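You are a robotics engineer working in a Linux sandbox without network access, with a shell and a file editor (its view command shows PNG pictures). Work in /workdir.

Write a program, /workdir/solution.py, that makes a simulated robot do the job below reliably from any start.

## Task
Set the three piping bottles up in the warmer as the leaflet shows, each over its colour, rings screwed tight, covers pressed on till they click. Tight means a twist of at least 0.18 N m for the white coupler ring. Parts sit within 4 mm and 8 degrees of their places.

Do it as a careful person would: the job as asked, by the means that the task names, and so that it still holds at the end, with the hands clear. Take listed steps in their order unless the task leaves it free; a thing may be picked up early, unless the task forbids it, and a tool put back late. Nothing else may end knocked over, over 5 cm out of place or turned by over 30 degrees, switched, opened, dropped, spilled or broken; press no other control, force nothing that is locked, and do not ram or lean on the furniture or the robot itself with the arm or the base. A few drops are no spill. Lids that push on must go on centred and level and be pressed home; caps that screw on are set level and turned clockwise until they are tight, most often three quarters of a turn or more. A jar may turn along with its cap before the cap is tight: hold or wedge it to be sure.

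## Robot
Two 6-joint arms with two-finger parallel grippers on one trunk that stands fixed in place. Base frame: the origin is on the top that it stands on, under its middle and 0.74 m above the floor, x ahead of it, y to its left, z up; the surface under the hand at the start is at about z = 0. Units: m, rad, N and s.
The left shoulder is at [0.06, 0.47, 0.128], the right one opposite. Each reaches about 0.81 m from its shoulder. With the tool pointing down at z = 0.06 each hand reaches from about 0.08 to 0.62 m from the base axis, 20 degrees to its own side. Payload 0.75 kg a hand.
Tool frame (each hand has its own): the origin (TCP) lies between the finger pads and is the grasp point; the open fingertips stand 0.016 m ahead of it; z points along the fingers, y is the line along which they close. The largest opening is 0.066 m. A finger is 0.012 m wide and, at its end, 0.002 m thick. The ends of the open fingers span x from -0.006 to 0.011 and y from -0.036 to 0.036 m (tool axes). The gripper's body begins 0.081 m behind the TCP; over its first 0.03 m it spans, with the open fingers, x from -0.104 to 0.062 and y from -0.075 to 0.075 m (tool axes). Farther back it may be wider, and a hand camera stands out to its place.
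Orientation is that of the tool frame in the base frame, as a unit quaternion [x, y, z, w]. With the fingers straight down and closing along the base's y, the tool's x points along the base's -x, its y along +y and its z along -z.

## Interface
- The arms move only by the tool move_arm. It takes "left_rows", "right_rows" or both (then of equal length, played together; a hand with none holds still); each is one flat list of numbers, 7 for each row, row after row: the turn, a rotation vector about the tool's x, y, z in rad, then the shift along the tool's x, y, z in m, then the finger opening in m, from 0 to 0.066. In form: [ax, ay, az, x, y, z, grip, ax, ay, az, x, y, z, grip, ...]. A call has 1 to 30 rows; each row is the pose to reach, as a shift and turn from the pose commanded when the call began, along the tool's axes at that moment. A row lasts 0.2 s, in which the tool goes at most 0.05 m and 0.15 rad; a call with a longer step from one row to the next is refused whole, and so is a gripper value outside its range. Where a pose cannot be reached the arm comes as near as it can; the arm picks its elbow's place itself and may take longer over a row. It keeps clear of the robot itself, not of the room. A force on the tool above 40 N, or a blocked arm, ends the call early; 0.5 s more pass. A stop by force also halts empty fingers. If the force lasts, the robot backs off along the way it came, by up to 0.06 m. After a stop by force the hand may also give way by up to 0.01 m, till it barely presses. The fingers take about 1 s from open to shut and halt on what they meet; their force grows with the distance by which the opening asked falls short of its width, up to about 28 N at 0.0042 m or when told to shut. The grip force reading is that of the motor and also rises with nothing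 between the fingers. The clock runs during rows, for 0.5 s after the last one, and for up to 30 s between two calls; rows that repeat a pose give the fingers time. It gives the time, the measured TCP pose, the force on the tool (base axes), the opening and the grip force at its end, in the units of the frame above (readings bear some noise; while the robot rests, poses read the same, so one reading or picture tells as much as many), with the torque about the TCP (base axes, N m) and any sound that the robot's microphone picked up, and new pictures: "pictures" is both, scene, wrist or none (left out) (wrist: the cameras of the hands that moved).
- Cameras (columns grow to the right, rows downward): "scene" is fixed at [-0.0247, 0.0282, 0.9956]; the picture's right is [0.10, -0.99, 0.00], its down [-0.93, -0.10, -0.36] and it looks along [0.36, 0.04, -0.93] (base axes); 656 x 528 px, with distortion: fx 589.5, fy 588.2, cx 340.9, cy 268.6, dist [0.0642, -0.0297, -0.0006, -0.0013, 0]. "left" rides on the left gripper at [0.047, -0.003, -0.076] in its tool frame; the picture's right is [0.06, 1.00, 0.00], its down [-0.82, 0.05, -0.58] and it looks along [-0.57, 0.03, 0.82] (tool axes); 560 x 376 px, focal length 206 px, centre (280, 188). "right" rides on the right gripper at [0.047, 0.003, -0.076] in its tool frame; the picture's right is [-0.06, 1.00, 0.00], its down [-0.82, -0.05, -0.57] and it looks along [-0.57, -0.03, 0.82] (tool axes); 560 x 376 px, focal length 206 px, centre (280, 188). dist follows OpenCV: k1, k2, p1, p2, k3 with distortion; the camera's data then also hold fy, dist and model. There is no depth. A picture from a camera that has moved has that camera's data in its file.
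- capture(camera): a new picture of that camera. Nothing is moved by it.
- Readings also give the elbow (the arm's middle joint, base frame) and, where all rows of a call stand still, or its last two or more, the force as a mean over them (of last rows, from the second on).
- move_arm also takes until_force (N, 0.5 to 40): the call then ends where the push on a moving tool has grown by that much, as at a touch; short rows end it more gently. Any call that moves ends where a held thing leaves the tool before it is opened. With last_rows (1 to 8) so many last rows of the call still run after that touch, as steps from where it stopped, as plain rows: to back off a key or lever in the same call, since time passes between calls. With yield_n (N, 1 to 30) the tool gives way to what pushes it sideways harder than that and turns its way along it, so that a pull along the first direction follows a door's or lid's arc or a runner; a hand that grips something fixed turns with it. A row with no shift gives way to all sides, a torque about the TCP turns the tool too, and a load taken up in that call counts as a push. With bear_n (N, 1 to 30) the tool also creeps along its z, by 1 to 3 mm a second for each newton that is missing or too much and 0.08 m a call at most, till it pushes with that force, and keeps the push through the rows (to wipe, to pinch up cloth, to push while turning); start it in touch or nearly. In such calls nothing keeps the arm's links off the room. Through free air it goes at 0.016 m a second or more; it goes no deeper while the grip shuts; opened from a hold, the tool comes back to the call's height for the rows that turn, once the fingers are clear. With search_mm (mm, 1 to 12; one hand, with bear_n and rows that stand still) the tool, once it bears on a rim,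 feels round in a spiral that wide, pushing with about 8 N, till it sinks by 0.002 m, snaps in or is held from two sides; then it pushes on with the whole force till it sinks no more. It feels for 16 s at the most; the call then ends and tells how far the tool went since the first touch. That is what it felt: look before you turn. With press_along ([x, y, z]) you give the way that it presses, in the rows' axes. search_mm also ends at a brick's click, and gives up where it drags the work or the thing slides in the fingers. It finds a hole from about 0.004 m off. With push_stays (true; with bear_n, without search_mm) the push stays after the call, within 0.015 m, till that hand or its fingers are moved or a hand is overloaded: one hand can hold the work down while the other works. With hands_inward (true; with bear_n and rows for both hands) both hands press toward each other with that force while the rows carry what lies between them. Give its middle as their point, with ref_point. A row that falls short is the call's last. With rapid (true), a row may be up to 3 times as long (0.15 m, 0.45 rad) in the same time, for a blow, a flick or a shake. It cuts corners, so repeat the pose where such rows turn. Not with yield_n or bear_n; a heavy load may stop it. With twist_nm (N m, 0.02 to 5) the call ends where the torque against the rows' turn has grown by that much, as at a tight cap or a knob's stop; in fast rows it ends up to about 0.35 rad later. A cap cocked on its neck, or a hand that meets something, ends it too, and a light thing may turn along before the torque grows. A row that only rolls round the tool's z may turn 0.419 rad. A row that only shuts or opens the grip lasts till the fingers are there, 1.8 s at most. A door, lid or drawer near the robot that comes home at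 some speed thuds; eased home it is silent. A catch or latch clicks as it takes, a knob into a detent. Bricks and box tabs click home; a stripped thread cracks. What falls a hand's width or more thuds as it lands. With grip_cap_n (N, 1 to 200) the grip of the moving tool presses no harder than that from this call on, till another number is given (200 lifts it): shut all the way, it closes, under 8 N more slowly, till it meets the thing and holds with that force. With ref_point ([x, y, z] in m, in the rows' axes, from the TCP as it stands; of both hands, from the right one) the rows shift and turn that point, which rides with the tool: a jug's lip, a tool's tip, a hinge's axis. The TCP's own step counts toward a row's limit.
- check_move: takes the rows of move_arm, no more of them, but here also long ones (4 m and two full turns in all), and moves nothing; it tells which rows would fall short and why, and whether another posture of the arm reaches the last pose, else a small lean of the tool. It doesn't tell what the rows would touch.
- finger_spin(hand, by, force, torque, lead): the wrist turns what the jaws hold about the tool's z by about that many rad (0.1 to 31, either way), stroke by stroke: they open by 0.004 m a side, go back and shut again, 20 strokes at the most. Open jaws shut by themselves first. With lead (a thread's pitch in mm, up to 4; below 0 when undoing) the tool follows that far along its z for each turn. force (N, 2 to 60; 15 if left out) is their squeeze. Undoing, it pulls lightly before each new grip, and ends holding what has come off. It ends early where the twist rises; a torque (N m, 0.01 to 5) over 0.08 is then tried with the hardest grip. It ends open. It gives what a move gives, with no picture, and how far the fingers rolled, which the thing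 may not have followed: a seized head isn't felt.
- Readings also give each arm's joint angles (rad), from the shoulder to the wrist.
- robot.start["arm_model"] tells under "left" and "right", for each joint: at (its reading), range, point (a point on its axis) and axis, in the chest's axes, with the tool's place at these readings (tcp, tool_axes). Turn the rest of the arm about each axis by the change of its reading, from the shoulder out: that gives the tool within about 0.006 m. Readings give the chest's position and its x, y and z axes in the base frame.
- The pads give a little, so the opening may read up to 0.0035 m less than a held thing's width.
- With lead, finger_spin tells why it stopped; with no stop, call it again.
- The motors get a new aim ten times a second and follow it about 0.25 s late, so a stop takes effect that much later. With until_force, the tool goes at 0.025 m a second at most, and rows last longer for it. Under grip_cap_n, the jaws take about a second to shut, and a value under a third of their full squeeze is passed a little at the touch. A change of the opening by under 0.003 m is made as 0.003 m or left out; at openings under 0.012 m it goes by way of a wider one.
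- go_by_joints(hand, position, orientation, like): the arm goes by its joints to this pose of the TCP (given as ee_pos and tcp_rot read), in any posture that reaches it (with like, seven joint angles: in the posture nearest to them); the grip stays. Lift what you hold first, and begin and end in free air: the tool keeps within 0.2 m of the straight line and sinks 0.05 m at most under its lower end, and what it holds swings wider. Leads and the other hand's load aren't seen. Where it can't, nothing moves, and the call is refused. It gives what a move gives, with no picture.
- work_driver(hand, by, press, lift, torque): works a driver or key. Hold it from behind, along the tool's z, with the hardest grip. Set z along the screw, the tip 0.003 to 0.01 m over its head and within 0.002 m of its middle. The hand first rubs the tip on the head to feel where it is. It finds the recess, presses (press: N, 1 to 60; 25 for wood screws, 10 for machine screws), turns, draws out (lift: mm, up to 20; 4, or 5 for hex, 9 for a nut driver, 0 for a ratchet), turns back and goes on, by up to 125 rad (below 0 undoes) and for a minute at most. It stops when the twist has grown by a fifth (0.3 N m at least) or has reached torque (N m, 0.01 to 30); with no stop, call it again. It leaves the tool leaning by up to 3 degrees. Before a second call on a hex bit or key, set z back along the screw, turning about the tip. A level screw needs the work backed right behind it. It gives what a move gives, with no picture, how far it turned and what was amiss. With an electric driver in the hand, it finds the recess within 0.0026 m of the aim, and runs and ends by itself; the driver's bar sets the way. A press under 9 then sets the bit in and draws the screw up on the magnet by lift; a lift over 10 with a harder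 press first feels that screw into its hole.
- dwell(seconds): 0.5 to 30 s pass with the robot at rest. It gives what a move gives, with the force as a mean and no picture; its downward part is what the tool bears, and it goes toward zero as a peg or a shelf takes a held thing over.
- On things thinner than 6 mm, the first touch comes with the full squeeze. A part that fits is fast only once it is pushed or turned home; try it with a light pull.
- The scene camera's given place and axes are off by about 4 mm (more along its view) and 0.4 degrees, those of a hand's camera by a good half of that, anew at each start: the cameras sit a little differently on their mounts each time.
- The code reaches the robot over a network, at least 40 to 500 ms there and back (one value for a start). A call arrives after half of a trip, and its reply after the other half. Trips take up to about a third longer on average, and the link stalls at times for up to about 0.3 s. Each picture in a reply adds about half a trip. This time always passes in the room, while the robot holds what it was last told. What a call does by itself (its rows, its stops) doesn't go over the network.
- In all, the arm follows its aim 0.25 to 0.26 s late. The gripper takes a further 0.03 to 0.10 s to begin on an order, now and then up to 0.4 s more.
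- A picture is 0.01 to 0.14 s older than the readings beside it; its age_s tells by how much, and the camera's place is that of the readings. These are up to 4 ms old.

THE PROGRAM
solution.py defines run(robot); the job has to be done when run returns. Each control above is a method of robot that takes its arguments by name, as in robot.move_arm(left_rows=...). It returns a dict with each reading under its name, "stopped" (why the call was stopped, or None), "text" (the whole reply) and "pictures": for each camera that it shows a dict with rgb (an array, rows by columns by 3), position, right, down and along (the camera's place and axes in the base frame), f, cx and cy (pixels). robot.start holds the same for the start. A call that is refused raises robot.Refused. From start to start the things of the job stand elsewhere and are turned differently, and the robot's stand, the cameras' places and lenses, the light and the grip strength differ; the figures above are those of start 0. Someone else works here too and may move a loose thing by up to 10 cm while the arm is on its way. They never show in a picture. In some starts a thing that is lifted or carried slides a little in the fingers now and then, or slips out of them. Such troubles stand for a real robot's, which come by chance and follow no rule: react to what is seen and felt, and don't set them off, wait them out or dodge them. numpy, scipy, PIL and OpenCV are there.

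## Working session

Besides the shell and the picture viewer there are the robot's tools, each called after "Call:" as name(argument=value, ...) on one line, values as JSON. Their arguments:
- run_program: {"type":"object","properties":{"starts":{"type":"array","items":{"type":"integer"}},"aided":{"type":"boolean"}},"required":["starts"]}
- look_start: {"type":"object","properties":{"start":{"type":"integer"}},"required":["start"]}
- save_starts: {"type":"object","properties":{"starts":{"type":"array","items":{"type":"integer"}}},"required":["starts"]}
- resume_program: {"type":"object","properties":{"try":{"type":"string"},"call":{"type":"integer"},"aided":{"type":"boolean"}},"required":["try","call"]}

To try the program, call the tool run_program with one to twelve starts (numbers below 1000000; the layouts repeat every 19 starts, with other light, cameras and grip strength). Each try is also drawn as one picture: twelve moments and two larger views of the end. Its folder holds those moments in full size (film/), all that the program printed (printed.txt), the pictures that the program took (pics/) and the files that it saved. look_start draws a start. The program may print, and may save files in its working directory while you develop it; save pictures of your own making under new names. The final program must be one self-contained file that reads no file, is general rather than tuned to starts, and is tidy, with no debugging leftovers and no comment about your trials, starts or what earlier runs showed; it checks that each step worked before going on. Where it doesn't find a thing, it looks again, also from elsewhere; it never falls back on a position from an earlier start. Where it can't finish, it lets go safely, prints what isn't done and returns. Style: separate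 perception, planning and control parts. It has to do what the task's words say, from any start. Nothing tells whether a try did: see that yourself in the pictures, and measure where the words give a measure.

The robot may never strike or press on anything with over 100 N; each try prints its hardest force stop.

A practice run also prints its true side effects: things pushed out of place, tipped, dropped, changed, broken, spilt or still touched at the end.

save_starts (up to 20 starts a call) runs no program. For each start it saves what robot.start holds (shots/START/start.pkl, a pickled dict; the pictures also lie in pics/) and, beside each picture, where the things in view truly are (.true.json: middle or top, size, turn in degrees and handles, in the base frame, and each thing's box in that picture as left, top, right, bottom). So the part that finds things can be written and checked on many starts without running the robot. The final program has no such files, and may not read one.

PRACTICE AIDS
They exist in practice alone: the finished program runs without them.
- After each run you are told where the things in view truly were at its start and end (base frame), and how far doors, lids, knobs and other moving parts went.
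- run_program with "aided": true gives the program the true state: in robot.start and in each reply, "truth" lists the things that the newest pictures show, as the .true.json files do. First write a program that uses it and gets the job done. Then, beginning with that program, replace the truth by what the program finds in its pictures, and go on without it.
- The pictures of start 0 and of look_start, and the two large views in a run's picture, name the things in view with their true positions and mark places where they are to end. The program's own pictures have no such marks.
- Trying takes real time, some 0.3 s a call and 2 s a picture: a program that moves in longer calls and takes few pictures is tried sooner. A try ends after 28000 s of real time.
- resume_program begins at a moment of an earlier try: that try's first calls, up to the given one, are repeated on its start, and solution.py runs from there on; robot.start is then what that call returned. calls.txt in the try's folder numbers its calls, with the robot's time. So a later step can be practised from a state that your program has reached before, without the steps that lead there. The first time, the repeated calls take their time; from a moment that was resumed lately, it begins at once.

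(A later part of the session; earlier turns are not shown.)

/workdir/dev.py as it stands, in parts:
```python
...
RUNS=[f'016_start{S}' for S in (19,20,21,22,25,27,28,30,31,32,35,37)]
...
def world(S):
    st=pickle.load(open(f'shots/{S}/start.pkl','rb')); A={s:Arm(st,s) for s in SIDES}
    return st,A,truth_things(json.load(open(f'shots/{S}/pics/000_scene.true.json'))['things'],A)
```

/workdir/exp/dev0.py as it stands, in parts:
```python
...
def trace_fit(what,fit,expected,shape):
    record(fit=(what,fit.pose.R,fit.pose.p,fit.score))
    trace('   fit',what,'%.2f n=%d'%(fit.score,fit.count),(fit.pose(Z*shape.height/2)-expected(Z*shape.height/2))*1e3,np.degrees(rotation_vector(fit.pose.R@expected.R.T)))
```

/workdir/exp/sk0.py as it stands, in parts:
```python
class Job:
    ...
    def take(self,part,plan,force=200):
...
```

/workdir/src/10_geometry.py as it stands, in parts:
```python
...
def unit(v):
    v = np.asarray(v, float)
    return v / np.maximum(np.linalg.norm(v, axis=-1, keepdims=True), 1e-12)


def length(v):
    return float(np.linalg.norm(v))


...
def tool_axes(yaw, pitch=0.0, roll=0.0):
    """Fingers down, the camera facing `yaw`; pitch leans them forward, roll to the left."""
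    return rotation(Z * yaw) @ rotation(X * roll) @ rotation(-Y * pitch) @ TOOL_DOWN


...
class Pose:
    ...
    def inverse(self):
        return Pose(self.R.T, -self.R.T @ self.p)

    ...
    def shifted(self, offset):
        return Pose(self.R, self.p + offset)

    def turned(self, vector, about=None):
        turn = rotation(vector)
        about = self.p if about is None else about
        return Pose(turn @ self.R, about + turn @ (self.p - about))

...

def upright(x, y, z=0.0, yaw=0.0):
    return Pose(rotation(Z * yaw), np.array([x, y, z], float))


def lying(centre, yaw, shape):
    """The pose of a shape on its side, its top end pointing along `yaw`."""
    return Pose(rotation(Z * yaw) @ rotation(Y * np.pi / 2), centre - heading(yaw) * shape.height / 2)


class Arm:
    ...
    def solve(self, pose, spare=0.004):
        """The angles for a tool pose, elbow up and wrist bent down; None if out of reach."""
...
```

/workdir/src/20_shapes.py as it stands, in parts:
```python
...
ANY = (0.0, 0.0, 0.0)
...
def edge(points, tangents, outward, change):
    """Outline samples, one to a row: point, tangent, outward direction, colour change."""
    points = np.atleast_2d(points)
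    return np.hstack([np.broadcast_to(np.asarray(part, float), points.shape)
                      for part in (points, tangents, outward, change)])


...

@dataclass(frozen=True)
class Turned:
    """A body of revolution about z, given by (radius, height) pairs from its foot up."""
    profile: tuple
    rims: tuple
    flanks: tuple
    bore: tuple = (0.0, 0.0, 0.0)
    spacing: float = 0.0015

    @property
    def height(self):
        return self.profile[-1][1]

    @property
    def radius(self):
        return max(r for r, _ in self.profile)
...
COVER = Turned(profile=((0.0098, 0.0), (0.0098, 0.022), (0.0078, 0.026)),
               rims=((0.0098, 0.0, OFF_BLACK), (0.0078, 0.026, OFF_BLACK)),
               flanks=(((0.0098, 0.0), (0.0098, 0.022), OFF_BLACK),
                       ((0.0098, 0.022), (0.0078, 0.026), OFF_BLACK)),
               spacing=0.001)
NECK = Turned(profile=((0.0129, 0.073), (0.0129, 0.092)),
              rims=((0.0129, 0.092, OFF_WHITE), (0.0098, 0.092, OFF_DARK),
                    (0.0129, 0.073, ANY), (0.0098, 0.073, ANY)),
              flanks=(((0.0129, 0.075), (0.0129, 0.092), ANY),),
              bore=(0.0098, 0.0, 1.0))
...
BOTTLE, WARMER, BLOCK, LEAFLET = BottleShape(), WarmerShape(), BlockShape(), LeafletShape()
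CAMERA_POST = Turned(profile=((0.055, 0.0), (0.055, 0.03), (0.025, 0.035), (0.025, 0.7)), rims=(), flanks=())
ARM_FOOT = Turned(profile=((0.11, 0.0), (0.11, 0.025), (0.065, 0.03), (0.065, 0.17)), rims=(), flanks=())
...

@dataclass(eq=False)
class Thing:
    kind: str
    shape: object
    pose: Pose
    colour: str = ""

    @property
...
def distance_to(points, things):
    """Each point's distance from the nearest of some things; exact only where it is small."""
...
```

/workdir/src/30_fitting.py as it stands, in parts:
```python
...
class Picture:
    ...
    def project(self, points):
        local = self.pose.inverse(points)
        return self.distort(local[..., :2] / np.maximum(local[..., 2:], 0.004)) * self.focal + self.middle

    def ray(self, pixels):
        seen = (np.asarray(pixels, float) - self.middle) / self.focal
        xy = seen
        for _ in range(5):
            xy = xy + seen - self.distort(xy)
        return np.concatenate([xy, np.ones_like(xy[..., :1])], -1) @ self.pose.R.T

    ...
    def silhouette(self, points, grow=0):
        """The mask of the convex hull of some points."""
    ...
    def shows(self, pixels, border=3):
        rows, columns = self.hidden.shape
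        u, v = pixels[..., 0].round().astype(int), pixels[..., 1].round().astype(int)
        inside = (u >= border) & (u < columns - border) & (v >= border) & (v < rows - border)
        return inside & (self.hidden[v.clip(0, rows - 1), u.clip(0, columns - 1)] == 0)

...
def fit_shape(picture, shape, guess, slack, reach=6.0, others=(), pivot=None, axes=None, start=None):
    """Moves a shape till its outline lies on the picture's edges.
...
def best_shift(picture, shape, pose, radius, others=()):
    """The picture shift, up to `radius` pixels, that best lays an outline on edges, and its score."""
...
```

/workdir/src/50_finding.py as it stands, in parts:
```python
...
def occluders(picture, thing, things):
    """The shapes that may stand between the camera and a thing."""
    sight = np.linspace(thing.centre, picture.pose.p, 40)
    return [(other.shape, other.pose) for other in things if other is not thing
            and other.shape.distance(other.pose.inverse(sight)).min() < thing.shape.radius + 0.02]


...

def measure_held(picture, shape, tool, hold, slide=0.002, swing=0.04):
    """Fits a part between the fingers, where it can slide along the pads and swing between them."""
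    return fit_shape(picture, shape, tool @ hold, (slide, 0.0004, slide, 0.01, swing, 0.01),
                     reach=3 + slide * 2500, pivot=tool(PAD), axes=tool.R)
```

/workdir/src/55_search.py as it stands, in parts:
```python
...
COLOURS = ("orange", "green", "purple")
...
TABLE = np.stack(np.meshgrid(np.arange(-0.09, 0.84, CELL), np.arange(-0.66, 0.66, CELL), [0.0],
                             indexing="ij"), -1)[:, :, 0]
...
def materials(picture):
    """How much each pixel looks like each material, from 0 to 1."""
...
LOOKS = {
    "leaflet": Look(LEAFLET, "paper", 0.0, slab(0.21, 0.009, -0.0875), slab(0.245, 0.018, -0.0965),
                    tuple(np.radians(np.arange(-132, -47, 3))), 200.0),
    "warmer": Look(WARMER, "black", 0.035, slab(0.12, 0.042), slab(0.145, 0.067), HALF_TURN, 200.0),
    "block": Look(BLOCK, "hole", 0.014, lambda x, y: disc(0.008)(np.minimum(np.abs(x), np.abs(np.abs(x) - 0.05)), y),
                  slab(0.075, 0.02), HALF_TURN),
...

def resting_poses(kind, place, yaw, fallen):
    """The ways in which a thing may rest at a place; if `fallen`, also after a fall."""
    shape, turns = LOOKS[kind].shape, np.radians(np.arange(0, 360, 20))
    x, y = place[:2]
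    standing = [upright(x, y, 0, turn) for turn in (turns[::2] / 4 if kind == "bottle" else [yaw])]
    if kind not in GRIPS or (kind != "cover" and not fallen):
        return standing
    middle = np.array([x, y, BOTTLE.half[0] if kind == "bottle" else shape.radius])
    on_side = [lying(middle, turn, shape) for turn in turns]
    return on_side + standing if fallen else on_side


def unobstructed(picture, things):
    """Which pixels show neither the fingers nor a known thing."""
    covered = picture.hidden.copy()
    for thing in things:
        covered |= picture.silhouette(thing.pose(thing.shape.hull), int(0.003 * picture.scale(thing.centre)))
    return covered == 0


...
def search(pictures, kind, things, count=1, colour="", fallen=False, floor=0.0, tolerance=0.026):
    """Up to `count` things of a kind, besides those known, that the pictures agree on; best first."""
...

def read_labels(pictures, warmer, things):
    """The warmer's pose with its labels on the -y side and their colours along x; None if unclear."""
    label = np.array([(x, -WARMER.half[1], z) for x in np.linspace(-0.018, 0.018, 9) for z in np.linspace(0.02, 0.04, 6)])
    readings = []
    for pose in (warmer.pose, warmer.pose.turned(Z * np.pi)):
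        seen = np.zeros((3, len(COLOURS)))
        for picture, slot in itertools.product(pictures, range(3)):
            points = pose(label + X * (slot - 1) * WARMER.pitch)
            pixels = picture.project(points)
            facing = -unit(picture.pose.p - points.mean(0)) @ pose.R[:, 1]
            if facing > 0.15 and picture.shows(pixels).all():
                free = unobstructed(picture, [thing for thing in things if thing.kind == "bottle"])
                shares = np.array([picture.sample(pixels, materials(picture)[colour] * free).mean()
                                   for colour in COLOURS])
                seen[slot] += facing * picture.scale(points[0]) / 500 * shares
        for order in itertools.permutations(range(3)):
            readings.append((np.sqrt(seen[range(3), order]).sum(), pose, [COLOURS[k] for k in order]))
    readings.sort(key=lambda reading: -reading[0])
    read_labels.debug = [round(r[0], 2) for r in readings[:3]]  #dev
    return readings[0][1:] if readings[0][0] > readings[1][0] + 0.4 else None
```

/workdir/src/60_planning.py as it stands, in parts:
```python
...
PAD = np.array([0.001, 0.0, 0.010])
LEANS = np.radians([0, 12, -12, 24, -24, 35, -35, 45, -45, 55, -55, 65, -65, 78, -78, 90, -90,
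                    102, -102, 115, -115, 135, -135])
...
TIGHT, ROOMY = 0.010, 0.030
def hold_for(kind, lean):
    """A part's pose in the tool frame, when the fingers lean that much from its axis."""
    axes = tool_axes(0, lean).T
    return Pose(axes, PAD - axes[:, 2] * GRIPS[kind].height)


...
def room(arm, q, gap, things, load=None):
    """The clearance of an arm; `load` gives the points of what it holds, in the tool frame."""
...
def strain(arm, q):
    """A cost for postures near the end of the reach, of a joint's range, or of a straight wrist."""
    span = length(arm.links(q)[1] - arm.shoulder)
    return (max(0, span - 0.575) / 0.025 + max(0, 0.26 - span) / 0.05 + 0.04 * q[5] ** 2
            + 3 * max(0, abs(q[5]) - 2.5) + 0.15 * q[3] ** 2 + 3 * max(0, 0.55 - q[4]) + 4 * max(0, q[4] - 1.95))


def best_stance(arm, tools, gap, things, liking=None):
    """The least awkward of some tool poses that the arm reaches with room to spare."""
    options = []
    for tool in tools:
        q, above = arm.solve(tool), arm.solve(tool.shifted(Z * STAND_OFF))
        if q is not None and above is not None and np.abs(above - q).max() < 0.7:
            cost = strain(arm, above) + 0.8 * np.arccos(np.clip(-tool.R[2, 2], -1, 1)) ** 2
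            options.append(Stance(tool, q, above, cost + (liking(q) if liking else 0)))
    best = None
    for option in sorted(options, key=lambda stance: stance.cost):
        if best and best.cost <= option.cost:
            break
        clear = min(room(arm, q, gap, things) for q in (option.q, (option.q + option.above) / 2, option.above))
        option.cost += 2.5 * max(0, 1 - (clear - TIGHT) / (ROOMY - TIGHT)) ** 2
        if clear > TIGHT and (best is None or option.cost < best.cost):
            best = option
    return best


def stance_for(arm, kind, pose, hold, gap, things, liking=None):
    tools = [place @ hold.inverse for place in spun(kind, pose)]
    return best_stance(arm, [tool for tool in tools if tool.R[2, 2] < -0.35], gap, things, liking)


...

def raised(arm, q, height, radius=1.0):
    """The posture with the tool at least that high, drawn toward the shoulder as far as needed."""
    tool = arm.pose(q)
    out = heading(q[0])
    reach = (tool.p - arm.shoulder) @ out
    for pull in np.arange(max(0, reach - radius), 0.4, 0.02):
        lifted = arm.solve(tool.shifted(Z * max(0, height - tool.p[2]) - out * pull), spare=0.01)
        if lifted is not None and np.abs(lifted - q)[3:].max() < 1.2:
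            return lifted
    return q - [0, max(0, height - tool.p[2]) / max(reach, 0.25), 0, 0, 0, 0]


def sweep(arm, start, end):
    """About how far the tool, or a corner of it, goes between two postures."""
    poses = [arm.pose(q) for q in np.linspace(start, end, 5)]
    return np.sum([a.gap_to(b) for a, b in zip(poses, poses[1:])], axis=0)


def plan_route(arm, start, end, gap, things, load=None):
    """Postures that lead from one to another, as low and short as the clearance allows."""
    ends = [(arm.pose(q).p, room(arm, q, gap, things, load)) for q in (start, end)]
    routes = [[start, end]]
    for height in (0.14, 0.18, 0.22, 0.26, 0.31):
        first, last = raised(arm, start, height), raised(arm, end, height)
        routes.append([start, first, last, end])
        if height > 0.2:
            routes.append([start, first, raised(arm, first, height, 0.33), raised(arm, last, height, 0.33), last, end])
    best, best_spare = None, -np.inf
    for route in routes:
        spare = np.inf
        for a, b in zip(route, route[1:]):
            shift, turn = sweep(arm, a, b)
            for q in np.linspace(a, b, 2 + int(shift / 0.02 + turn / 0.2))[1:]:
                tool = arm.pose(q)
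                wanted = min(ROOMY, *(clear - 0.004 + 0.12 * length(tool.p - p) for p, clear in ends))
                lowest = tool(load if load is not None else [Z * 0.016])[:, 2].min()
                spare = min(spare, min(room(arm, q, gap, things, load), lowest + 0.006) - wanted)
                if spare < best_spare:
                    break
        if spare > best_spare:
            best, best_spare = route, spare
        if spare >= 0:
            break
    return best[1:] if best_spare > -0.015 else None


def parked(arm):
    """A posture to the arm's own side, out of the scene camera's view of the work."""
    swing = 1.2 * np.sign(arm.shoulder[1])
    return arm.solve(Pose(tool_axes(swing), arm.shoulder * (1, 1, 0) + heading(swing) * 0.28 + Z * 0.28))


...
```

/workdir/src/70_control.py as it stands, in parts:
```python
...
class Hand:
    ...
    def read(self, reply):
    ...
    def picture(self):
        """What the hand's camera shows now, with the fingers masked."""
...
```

```bash
cd /workdir
python3 - <<'E'
s=open('src/20_shapes.py').read()
s=s.replace('''@dataclass(eq=False)
class Thing:
    kind: str
    shape: object
    pose: Pose
    colour: str = ""
''','''class Assembly:
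    """Some placed shapes as one. Parts meet many backgrounds there, so any edge of theirs will do."""

    def __init__(self, members, frame):
        self.members = [(shape, frame.inverse @ pose) for shape, pose in members]

    def hides(self, points):
        return np.any([shape.hides(pose.inverse(points)) for shape, pose in self.members], axis=0)

    def outline(self, eye):
        parts = []
        for shape, pose in self.members:
            point, tangent, outward, change = np.hsplit(shape.outline(pose.inverse(eye)), 4)
            parts.append(edge(pose(point), tangent @ pose.R.T, outward @ pose.R.T,
                              change if shape is WARMER else ANY))
        return np.vstack(parts)


@dataclass(eq=False)
class Thing:
    kind: str
    shape: object
    pose: Pose
    colour: str = ""
    fast: bool = False
''')
s=s.replace('''def upright(''','''def upright(''')
open('src/20_shapes.py','w').write(s)
s=open('src/10_geometry.py').read()
s=s.replace('''def upright(x, y''','''UNMOVED = Pose(np.eye(3), np.zeros(3))


def upright(x, y''')
open('src/10_geometry.py','w').write(s)

s=open('src/50_finding.py').read()
a=s.index('def measure_held')
s=s[:a]+'''def register(picture, shape, pose, pivot, radius, slack, others=()):
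    """Fits a shape that may show up to `radius` metres beside its pose, across the line of sight."""
    pixel, scale = picture.project(pivot), picture.scale(pivot)
    shift = best_shift(picture, shape, pose, max(3.0, radius * scale), others)[0]
    offset = unit(picture.ray(pixel + shift)) - unit(picture.ray(pixel))
    offset *= length(pivot - picture.pose.p)
    return fit_shape(picture, shape, pose.shifted(offset), slack, reach=min(8.0, 3.0 + 0.0015 * scale),
                     others=others, pivot=pivot + offset)


class Track:
    """The middle of a resting thing, from the sight lines of pictures taken on the way to it."""

    def __init__(self, middle):
        self.information = np.diag(np.array([0.02, 0.02, 0.0025]) ** -2)
        self.middle = middle

    def add(self, camera, seen):
        along = np.outer(*[unit(seen - camera)] * 2)
        weight = (np.eye(3) - along) / 0.0004 ** 2 + along / (0.025 * length(seen - camera)) ** 2
        self.information = np.linalg.inv(np.linalg.inv(self.information) + np.eye(3) * 0.0004 ** 2) + weight
        self.middle = self.middle + np.linalg.solve(self.information, weight @ (seen - self.middle))


def measure_held(picture, shape, tool, hold, pad, slide, swing):
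    """Fits a part between the fingers, where it can slide along the pads and swing between them."""
    return fit_shape(picture, shape, tool @ hold, (slide, 0.0004, slide, 0.01, swing, 0.01),
                     reach=3 + slide * 2500, pivot=tool(pad), axes=tool.R)
'''
open('src/50_finding.py','w').write(s)

s=open('src/55_search.py').read()
a=s.index('def resting_poses'); b=s.index('def unobstructed')
s=s[:a]+'''def resting_poses(kind, place, yaw, fallen):
    """The ways in which a thing may rest at a place; if `fallen`, also after a fall."""
    shape, turns = LOOKS[kind].shape, np.radians(np.arange(0, 360, 20))
    standing = [upright(*place, turn) for turn in (turns[::2] / 4 if kind == "bottle" else [yaw])]
    if kind != "cover" and not fallen:
        return standing
    middle = place + Z * (BOTTLE.half[0] if kind == "bottle" else shape.radius)
    on_side = [lying(middle, turn, shape) for turn in turns]
    return on_side + standing if fallen else on_side


'''+s[b:]
s=s.replace('''def read_labels(''','''def bare(picture, thing):
    """Whether a picture shows nothing but wood where a thing should be."""
    hull, scale = thing.pose(thing.shape.hull), picture.scale(thing.centre)
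    if scale < LOOKS[thing.kind].finest or not picture.shows(picture.project(hull)).all():
        return False
    other = 1 - materials(picture)["wood"][picture.silhouette(hull, int(0.005 * scale)) > 0]
    return other.sum() < 0.2 * picture.silhouette(hull).sum()


def read_labels(''')
open('src/55_search.py','w').write(s)
E
cat > src/58_workplace.py <<'E'


# ----------------------------------------------------------------------------
# Perception: what is known of the workplace
# ----------------------------------------------------------------------------
STEPS = ("bottle", "tip", "ring", "cover")
SEATS = {"bottle": 0.014, "tip": 0.0995, "ring": 0.0995, "cover": 0.119}
RING_HOME, THREAD_PITCH = 0.0935, 0.003


class Workplace:
    """Where things are, and what stands in each socket of the warmer, from the bottle up."""

    def __init__(self, arms):
        self.things = [Thing("post", CAMERA_POST, UNMOVED)]
        self.things += [Thing("foot", ARM_FOOT, upright(*arm.shoulder[:2])) for arm in arms.values()]
        self.stacks = [[], [], []]
        self.colours = None

    def of(self, *kinds):
        return [thing for thing in self.things if thing.kind in kinds]

    @property
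    def warmer(self):
        return self.of("warmer")[0]

    @property
    def seated(self):
        return [part for stack in self.stacks for part in stack]

    def loose(self, *kinds):
        return [part for part in self.of(*(kinds or STEPS)) if part not in self.seated]

    def without(self, *things):
        return [thing for thing in self.things if thing not in things]

    def seat(self, kind, slot):
        """The pose in which a part rests when it has been set down in its place."""
        if kind == "bottle":
            return self.warmer.pose @ upright((slot - 1) * WARMER.pitch, 0, SEATS[kind])
        return upright(*self.stacks[slot][0].pose.p[:2], SEATS[kind])

    def find(self, pictures, kind, colour="", **options):
        """Searches for the things of a kind that are not accounted for; tells whether all are now."""
        total = 3 if kind in STEPS[1:] else 1
        missing = total - sum(thing.colour == colour for thing in self.of(kind))
        found = search(pictures, kind, self.things, missing, colour, **options) if missing else []
        self.things += found
        trace_found(kind, found, missing)  #dev
        return len(found) == missing

    def find_parts(self, pictures, held=None, **options):
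        wanted = [("bottle", colour) for colour in COLOURS] + [("ring", ""), ("cover", ""), ("tip", "")]
        return all([self.find(pictures, kind, colour, **options) for kind, colour in wanted])

    def move_warmer(self, pose):
        """Takes note of the warmer's new pose; what stands in it goes along."""
        change = upright(*pose.p[:2], 0, pose.yaw) @ self.warmer.pose.inverse
        for thing in [self.warmer, *self.seated]:
            thing.pose = change @ thing.pose

    def bearings(self, picture, focus, radius, hiding=()):
        """The correction to a camera's pose that the warmer and the parts in it call for, or None."""
        frame = self.warmer.pose
        whole = Assembly([(thing.shape, thing.pose) for thing in [self.warmer, *self.seated]], frame)
        others = occluders(picture, self.warmer, self.loose("bottle")) + list(hiding)
        fit = register(picture, whole, frame, focus, radius, [0.004] * 3 + [0.012] * 3, others)
        trace_fit("assembly", fit, frame, focus)  #dev
        return frame @ fit.pose.inverse if fit.score > 0.45 and fit.count > 60 else None

    def centre_stack(self, picture, slot, hiding=()):
        """Measures where the top of a stack is, since a bottle has some play in its socket."""
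        stack = self.stacks[slot]
        frame, neck = stack[0].pose, stack[0].pose(Z * NECK.height)
        top = Assembly([(NECK, frame)] + [(part.shape, part.pose) for part in stack[1:]], frame)
        others = [(part.shape, part.pose) for part in self.seated if part not in stack[1:]] + list(hiding)
        fit = register(picture, top, frame, neck, 0.002, (0.0015, 0.0015, 0.0004, 0.005, 0.005, 0.001), others)
        trace_fit("stack", fit, frame, neck)  #dev
        if fit.score > 0.45 and fit.count > 25:
            for part in stack:
                part.pose = part.pose.shifted((fit.pose(Z * NECK.height) - neck) * (1, 1, 0))

    def undone(self):
        """What is still to do, in words."""
        names = self.colours or ("first", "second", "third")
        for name, stack in zip(names, self.stacks):
            for part in stack:
                if not part.fast:
                    yield f"the {part.kind} at the {name} place is not fastened"
            for kind in STEPS[len(stack):]:
                yield f"the {kind} at the {name} place is not set"
E
python3 - <<'E'
s=open('/workdir/src/60_planning.py').read()
a=s.index('@dataclass(frozen=True)\nclass Grip'); b=s.index('LEANS =')
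s=s[:a]+'''@dataclass(frozen=True)
class Grip:
    """How a kind of part is held: where along its axis, by which point of the pads, how wide it is there."""
    height: float
    pad: tuple
    width: float
    opening: float


GRIPS = {"bottle": Grip(0.058, (0.001, 0, 0.010), 0.040, 0.064),
         "tip": Grip(0.019, (0.002, 0, 0.010), 0.018, 0.040),
         "ring": Grip(0.011, (0.002, 0, 0.010), 0.037, 0.056),
         "cover": Grip(0.015, (0.003, 0, 0.0125), 0.020, 0.040)}
FINGERTIP = np.array([0.003, 0.0, 0.018])
'''+s[b:]
s=s.replace("    return Pose(axes, PAD - axes[:, 2] * GRIPS[kind].height)","    return Pose(axes, GRIPS[kind].pad - axes[:, 2] * GRIPS[kind].height)")
a=s.index('@dataclass\nclass Transfer'); b=s.index('def raised')
s=s[:a]+'''def stances(arms, kind, pose, things):
    """For each arm and lean, the best stance at a part in some pose."""
    options = {(side, lean): stance_for(arm, kind, pose, hold_for(kind, lean), GRIPS[kind].opening, things)
               for (side, arm), lean in itertools.product(arms.items(), LEANS)}
    return {key: stance for key, stance in options.items() if stance}


@dataclass
class Transfer:
    """One arm's plan to take a part and to set it down: in a slot of the warmer, or else on the table."""
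    part: Thing
    side: str
    hold: Pose
    take: Stance
    goal: Pose
    slot: int
    cost: float


def cheapest(takes, gives):
    """The arm and lean that suit two sets of stances best, and the cost."""
    costs = {key: takes[key].cost + gives[key].cost for key in takes if key in gives}
    return min(costs.items(), key=lambda item: item[1], default=(None, 100.0))


def free_places(part, things, count):
    """Places on the table between the arms with much room around them."""
    places = TABLE[::7, ::7].reshape(-1, 3)
    places = places[(np.abs(places[:, 0] - 0.27) < 0.17) & (np.abs(places[:, 1]) < 0.3)]
    clear = np.minimum(*(distance_to(places + Z * z, [t for t in things if t is not part]) for z in (0.007, 0.04)))
    worth = np.minimum(clear, 0.06) - 0.04 * np.linalg.norm(places - (0.26, 0, 0), axis=1)
    chosen = []
    for _ in range(count):
        chosen.append(places[worth.argmax()])
        worth[np.linalg.norm(places - chosen[-1], axis=1) < 0.09] = -1
    return chosen


def plan_transfer(arms, workplace, kind, slots):
    """The next transfer for one of some slots; an awkward part goes to a better place on the table first."""
    parts = workplace.loose(kind)
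    takes = {part: stances(arms, kind, part.pose, workplace.without(part)) for part in parts}
    gives = {slot: stances(arms, kind, workplace.seat(kind, slot), workplace.without(*workplace.stacks[slot]))
             for slot in slots}
    ways = {(part, slot): cheapest(takes[part], gives[slot]) for part in parts for slot in slots
            if part.colour in ("", workplace.colours[slot])}
    count = min(len(parts), len(slots))
    matchings = [list(zip(some, order)) for some in itertools.combinations(parts, count)
                 for order in itertools.permutations(slots, count)]
    pairs = min((pairs for pairs in matchings if all(pair in ways for pair in pairs)),
                key=lambda pairs: sum(ways[pair][1] for pair in pairs))
    part, slot = min(pairs, key=lambda pair: ways[pair][1])
    (key, cost), goal, place = ways[part, slot], workplace.seat(kind, slot), slot
    detour = 0.9
    if cost > detour + (1.2 if kind == "cover" else 0.4):
        for spot in free_places(part, workplace.things, 3):
            for pose in resting_poses(kind, spot, 0.0, False)[::2]:
                there = stances(arms, kind, pose, workplace.without(part))
                first, first_cost = cheapest(takes[part], there)
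                total = first_cost + cheapest(there, gives[slot])[1] + detour
                if total < cost:
                    key, cost, goal, place = first, total, pose, None
    return key and Transfer(part, key[0], hold_for(kind, key[1]), takes[part][key], goal, place, cost)


@dataclass
class Stroke:
    """How a hand turns a ring: its first pose in the ring's frame, and how far it can turn from there."""
    side: str
    grasp: Pose
    span: float
    cost: float


def plan_stroke(arms, ring, things):
    """The longest easy stroke, clockwise, with the fingers as upright as the reach allows."""
    step, best = np.radians(10), None
    for (side, arm), lean in itertools.product(arms.items(), np.radians([0, 8, 16, 24, 32, 42, -12, -24])):
        grasps = [hold_for("ring", lean).inverse.turned(-Z * step * k, np.zeros(3)) for k in range(36)]
        postures = [arm.solve(ring.pose @ grasp, spare=0.008) for grasp in grasps]
        clear = [-1 if q is None else room(arm, q, GRIPS["ring"].opening, things) for q in postures]
        for first in range(36):
            if clear[first] < TIGHT or arm.solve((ring.pose @ grasps[first]).shifted(Z * 0.04)) is None:
                continue
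            worst = 0
            for count in range(1, 17):
                last, here = (first + count - 1) % 36, (first + count) % 36
                if clear[here] < TIGHT or np.abs(postures[here] - postures[last]).max() > 0.45:
                    break
                worst = max(worst, *(0.3 * strain(arm, postures[k]) + crowding(clear[k]) for k in (last, here)))
                cost = 2.0 / (count * step) + 3 * lean ** 2 + worst
                if count > 2 and (best is None or cost < best.cost):
                    best = Stroke(side, grasps[first], count * step, cost)
    return best


def plan_press(arms, cover, things):
    """The arm and stance with which the shut fingertips best press on a cover."""
    options = []
    for (side, arm), lean in itertools.product(arms.items(), np.radians([0, 8, 16, 24, 35, -12, -24])):
        axes = tool_axes(0, lean).T
        stance = stance_for(arm, "cover", cover.pose, Pose(axes, FINGERTIP - axes[:, 2] * COVER.height), 0.0, things)
        options += [(side, stance)] if stance else []
    return min(options, key=lambda option: option[1].cost, default=None)


'''+s[b:]
s=s.replace('''        option.cost += 2.5 * max(0, 1 - (clear - TIGHT) / (ROOMY - TIGHT)) ** 2
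''','''        option.cost += crowding(clear)
''')
s=s.replace('''def best_stance(''','''def crowding(clear):
    return 2.5 * max(0, 1 - (clear - TIGHT) / (ROOMY - TIGHT)) ** 2


def best_stance(''')
a=s.index('def plan_route'); b=s.index('def parked')
s=s[:a]+'''def plan_route(arm, start, end, gap, things, load=None):
    """Postures that lead from one to another: clear of what is known, and over anything bottle high."""
    def lowest(tool):
        return tool(load if load is not None else [FINGERTIP])[:, 2].min()

    ends = [(arm.pose(q), room(arm, q, gap, things, load)) for q in (start, end)]
    routes = [[start, end]]
    for height in (0.14, 0.18, 0.22, 0.26, 0.31):
        first, last = raised(arm, start, height), raised(arm, end, height)
        routes.append([start, first, last, end])
        if height > 0.2:
            routes.append([start, first, raised(arm, first, height, 0.33), raised(arm, last, height, 0.33), last, end])
    best, best_spare = None, -np.inf
    for route in routes:
        spare = np.inf
        for a, b in zip(route, route[1:]):
            shift, turn = sweep(arm, a, b)
            for q in np.linspace(a, b, 2 + int(shift / 0.02 + turn / 0.2))[1:]:
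                tool = arm.pose(q)
                wanted = min(ROOMY, *(clear - 0.004 + 0.12 * length(tool.p - pose.p) for pose, clear in ends))
                height = min(0.11, *(lowest(pose) - 0.015 + 0.6 * length((tool.p - pose.p)[:2]) for pose, _ in ends))
                spare = min(spare, room(arm, q, gap, things, load) - wanted, (lowest(tool) - height) / 3)
                if spare < best_spare:
                    break
        if spare > best_spare:
            best, best_spare = route, spare
        if spare >= 0:
            break
    return best[1:] if best_spare > -0.015 else None


'''+s[b:]
open('/workdir/src/60_planning.py','w').write(s)
E
cat > t_plan.py <<'E'
from dev import *
def trace_found(*a): pass
for S in range(int(sys.argv[1]),19,2):
    st,A,T=world(S); W=Workplace(A); W.things=T; W.colours=COLOURS; t0=time.time(); line=''
    for kind in STEPS:
        line+='| '
        for _ in range(7):
            slots=[k for k in range(3) if len(W.stacks[k])<=STEPS.index(kind)]
            if not slots or not W.loose(kind): break
            p=plan_transfer(A,W,kind,slots)
            if not p: line+='---- '; break
            line+='%s%+d%s:%.1f '%(p.side[0],np.degrees(np.arcsin(-p.take.tool.R[2,0])),'S' if p.slot is None else '',p.cost); p.part.pose=p.goal
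            if p.slot is not None:
                W.stacks[p.slot].append(p.part)
                if kind=='ring':
                    k=plan_stroke(A,p.part,W.without(*W.stacks[p.slot])); line+='(%s%.0f/%.0f) '%(k.side[0],np.degrees(np.arcsin(-k.grasp.R[2,0])),np.degrees(k.span)) if k else '(NOSTROKE) '
                if kind=='cover':
                    k=plan_press(A,p.part,W.without(*W.stacks[p.slot])); line+='(%s%.0f) '%(k[0][0],np.degrees(np.arcsin(-k[1].tool.R[2,0]))) if k else '(NOPRESS) '
    print(S,line,'%.0fs'%(time.time()-t0),flush=True)
E
export OMP_NUM_THREADS=1; (python3 t_plan.py 0 > /tmp/a.txt 2>&1 &) ; python3 t_plan.py 1 ; sleep 12; cat /tmp/a.txt
```

```text
1 | l+0:0.1 l+0:0.1 l+0:0.3 | l+0:0.0 l+24:0.3 r+24:0.3 | l+0:0.0 (l-0/160) r+24:0.3 (l-0/160) l+35:0.9 (l-0/160) | r+24:1.6 (l-0) r+45:1.7 (l-0) r+0S:3.0 l+24:1.4 (l-0)  17s
3 | l+0:0.1 l+12:0.3 l+12:0.4 | l+24:0.6 r+35:0.6 r+35:0.8 | l+0:0.0 (l-0/160) l-12:0.6 (l-0/160) r+24:0.8 (l-0/160) | r-35:1.3 (l-0) r+24:1.6 (l-0) r+12S:3.8 r-35:1.3 (l-0)  15s
5 | l+0:0.1 l+12:0.3 r+24:0.8 | r+12:0.1 l-12:0.1 r+24:0.4 | r+11:0.1 (l-0/160) r+24:0.3 (l8/160) r+0S:0.9 l+0:0.0 (l8/160) | r+24:1.5 (r16) l+35:2.4 (l-0) r+0S:2.4 r-35:1.4 (l-0)  20s
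7 | l+0:0.1 l+0:0.1 l+0:0.2 | l+35:0.6 l+45:1.0 r+0S:0.9 l+0:0.0 | l+0:0.0 (l-0/160) l+24:0.3 (l-0/160) r+35:1.0 (l-0/160) | r-35:1.3 (l-0) r+35:1.5 (l-0) l+0S:2.4 l+45:1.4 (l-0)  16s
9 | l+0:0.1 l+0:0.1 l+0:0.2 | l+0:0.0 r+0:0.0 r+0:0.0 | l+0:0.1 (l-0/160) l+11:0.2 (r-0/160) r+24:0.4 (l-0/160) | r+34:1.5 (l-0) r+45:1.5 (l-0) r-24:1.5 (l8)  17s
11 | l+0:0.1 l+0:0.1 l+0:0.1 | r+12:0.1 l-12:0.2 r+24:0.7 | l+0:0.0 (l-0/160) r+12:0.1 (l-0/160) r+24:0.6 (l-0/160) | r-35:1.4 (l-0) r+35:2.2 (l8) r-24S:2.9 l+45:1.3 (l-0)  15s
13 | l+0:0.1 l+0:0.1 l+24:0.6 | r+0:0.0 r+12:0.1 r+24:0.3 | r-12:0.3 (r-0/160) | r+24:1.4 (r-0) r-35:1.5 (l-0) r+45S:6.6 r+45:1.6 (l8)  9s
15 | l+0:0.1 l+11:0.3 l+24:0.7 | r+12:0.1 l-12:0.3 r+23:0.4 | r+12:0.1 (l-0/160) r+24:0.3 (l-0/160) r+24:0.6 (l16/100) | r-24:1.5 (l24) r+35:1.5 (l8) l-24S:4.9 l+24:2.3 (l16)  16s
17 | l+0:0.1 l+0:0.1 l-12:0.2 | l+0:0.0 l+12:0.2 r+0S:0.9 l+0:0.0 | l+24:0.3 (l-0/160) l+35:0.6 (l-0/160) l+35:0.9 (l-0/160) | r-35:1.2 (l-0) r-24:1.4 (l-0) r-12S:2.4 l+45:1.3 (l-0)  13s
0 | l+0:0.1 l+0:0.1 l+12:0.3 | l+0:0.0 l+12:0.2 r+24:0.7 | l+12:0.1 (l-0/160) l-12:0.2 (l8/160) r+24:0.5 (l8/160) | r-35:1.3 (l8) l-35:1.4 (l-0) r+24:1.5 (l24)  11s
2 | l+0:0.1 l+0:0.1 l+0:0.2 | l+0:0.0 l+11:0.1 | l+0:0.0 (l-0/160) r+45:1.2 (l-0/160) r+0S:0.9 l+0:0.0 (l-0/160) | r-35:1.2 (l-0) l+24:1.4 (l-0) l-24:1.6 (l-0)  11s
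4 | l+0:0.1 l+0:0.1 l+0:0.2 | l+0:0.0 l+0:0.0 l+24:0.3 | l+0:0.0 (l-0/160) l+12:0.1 (l-0/160) l-12:0.1 (l-0/160) | r-35:1.1 (l-0) l+45:1.3 (l-0) r-24:2.2 (l-0)  13s
6 | l+0:0.1 l+0:0.1 l+0:0.1 | l+0:0.0 l+12:0.1 r+45:1.3 | l+0:0.0 (l-0/160) l+11:0.1 (l-0/160) r+44:1.2 (l8/160) | r-24:1.4 (l-0) l+35:1.4 (l16) r+24:1.8 (l-0)  9s
8 | l+0:0.1 l+0:0.1 l+0:0.2 | l+0:0.0 l+12:0.1 l+12:0.1 | r+35:0.8 (l-0/160) r-35:0.9 (l-0/160) r+0S:0.9 l+0:0.0 (l-0/160) | r+35:1.5 (l-0) r-34:1.7 (l-0) l+0S:2.5 l+24:1.5 (l-0)  17s
10 | l+0:0.1 l+12:0.3 l+24:0.8 | l+0:0.0 l+11:0.1 l+34:0.6 | r+35:0.7 (l-0/160) r+34:0.8 (l24/60) r+35:1.1 (l8/160) | r-35:1.2 (l-0) r-34:1.4 (l16) r-24:1.5 (l35)  10s
12 | l+0:0.1 l+0:0.1 l+0:0.2 | l+0:0.0 l+34:1.0 r+0S:0.9 l+0:0.0 | l+0:0.0 (l-0/160) r+45:1.3 (l-0/160) r+0S:1.0 l+0:0.0 (l-0/160) | r-35:1.3 (l-0) l+45:1.3 (l-0) l+35:1.2 (l-0)  14s
14 | l+0:0.1 l+0:0.2 r+12:0.3 | r+0:0.0 r-12:0.1 r+23:0.3 | l+0:0.0 (l-0/160) r+0:0.0 (l-0/160) r+0:0.0 (r-0/160) | l+24:1.4 (l8) r+35:1.5 (r-0) r-12S:6.5 r+24:1.6 (l-0)  18s
16 | l+0:0.1 l+24:0.6 l+24:1.7 | l+12:0.1 r+23:0.3 r+35:0.8 | l+11:0.1 (l-0/160) r-24:0.5 (l8/110) l+23:0.9 (l24/80) | r+24:1.5 (l16) r+24:1.8 (r24) l-35:2.0 (l35)  13s
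18 | l+0:0.1 l+0:0.1 l+12:0.3 | r+12:0.2 r-23:0.5 r+35:0.9 | l+0:0.0 (l-0/160) r+0:0.0 (r-0/160) l+12:0.1 (l-0/160) | r-35:1.3 (l8) r-35:1.4 (r8) r+24S:2.6 l+35:1.2 (l-0)  13s
```

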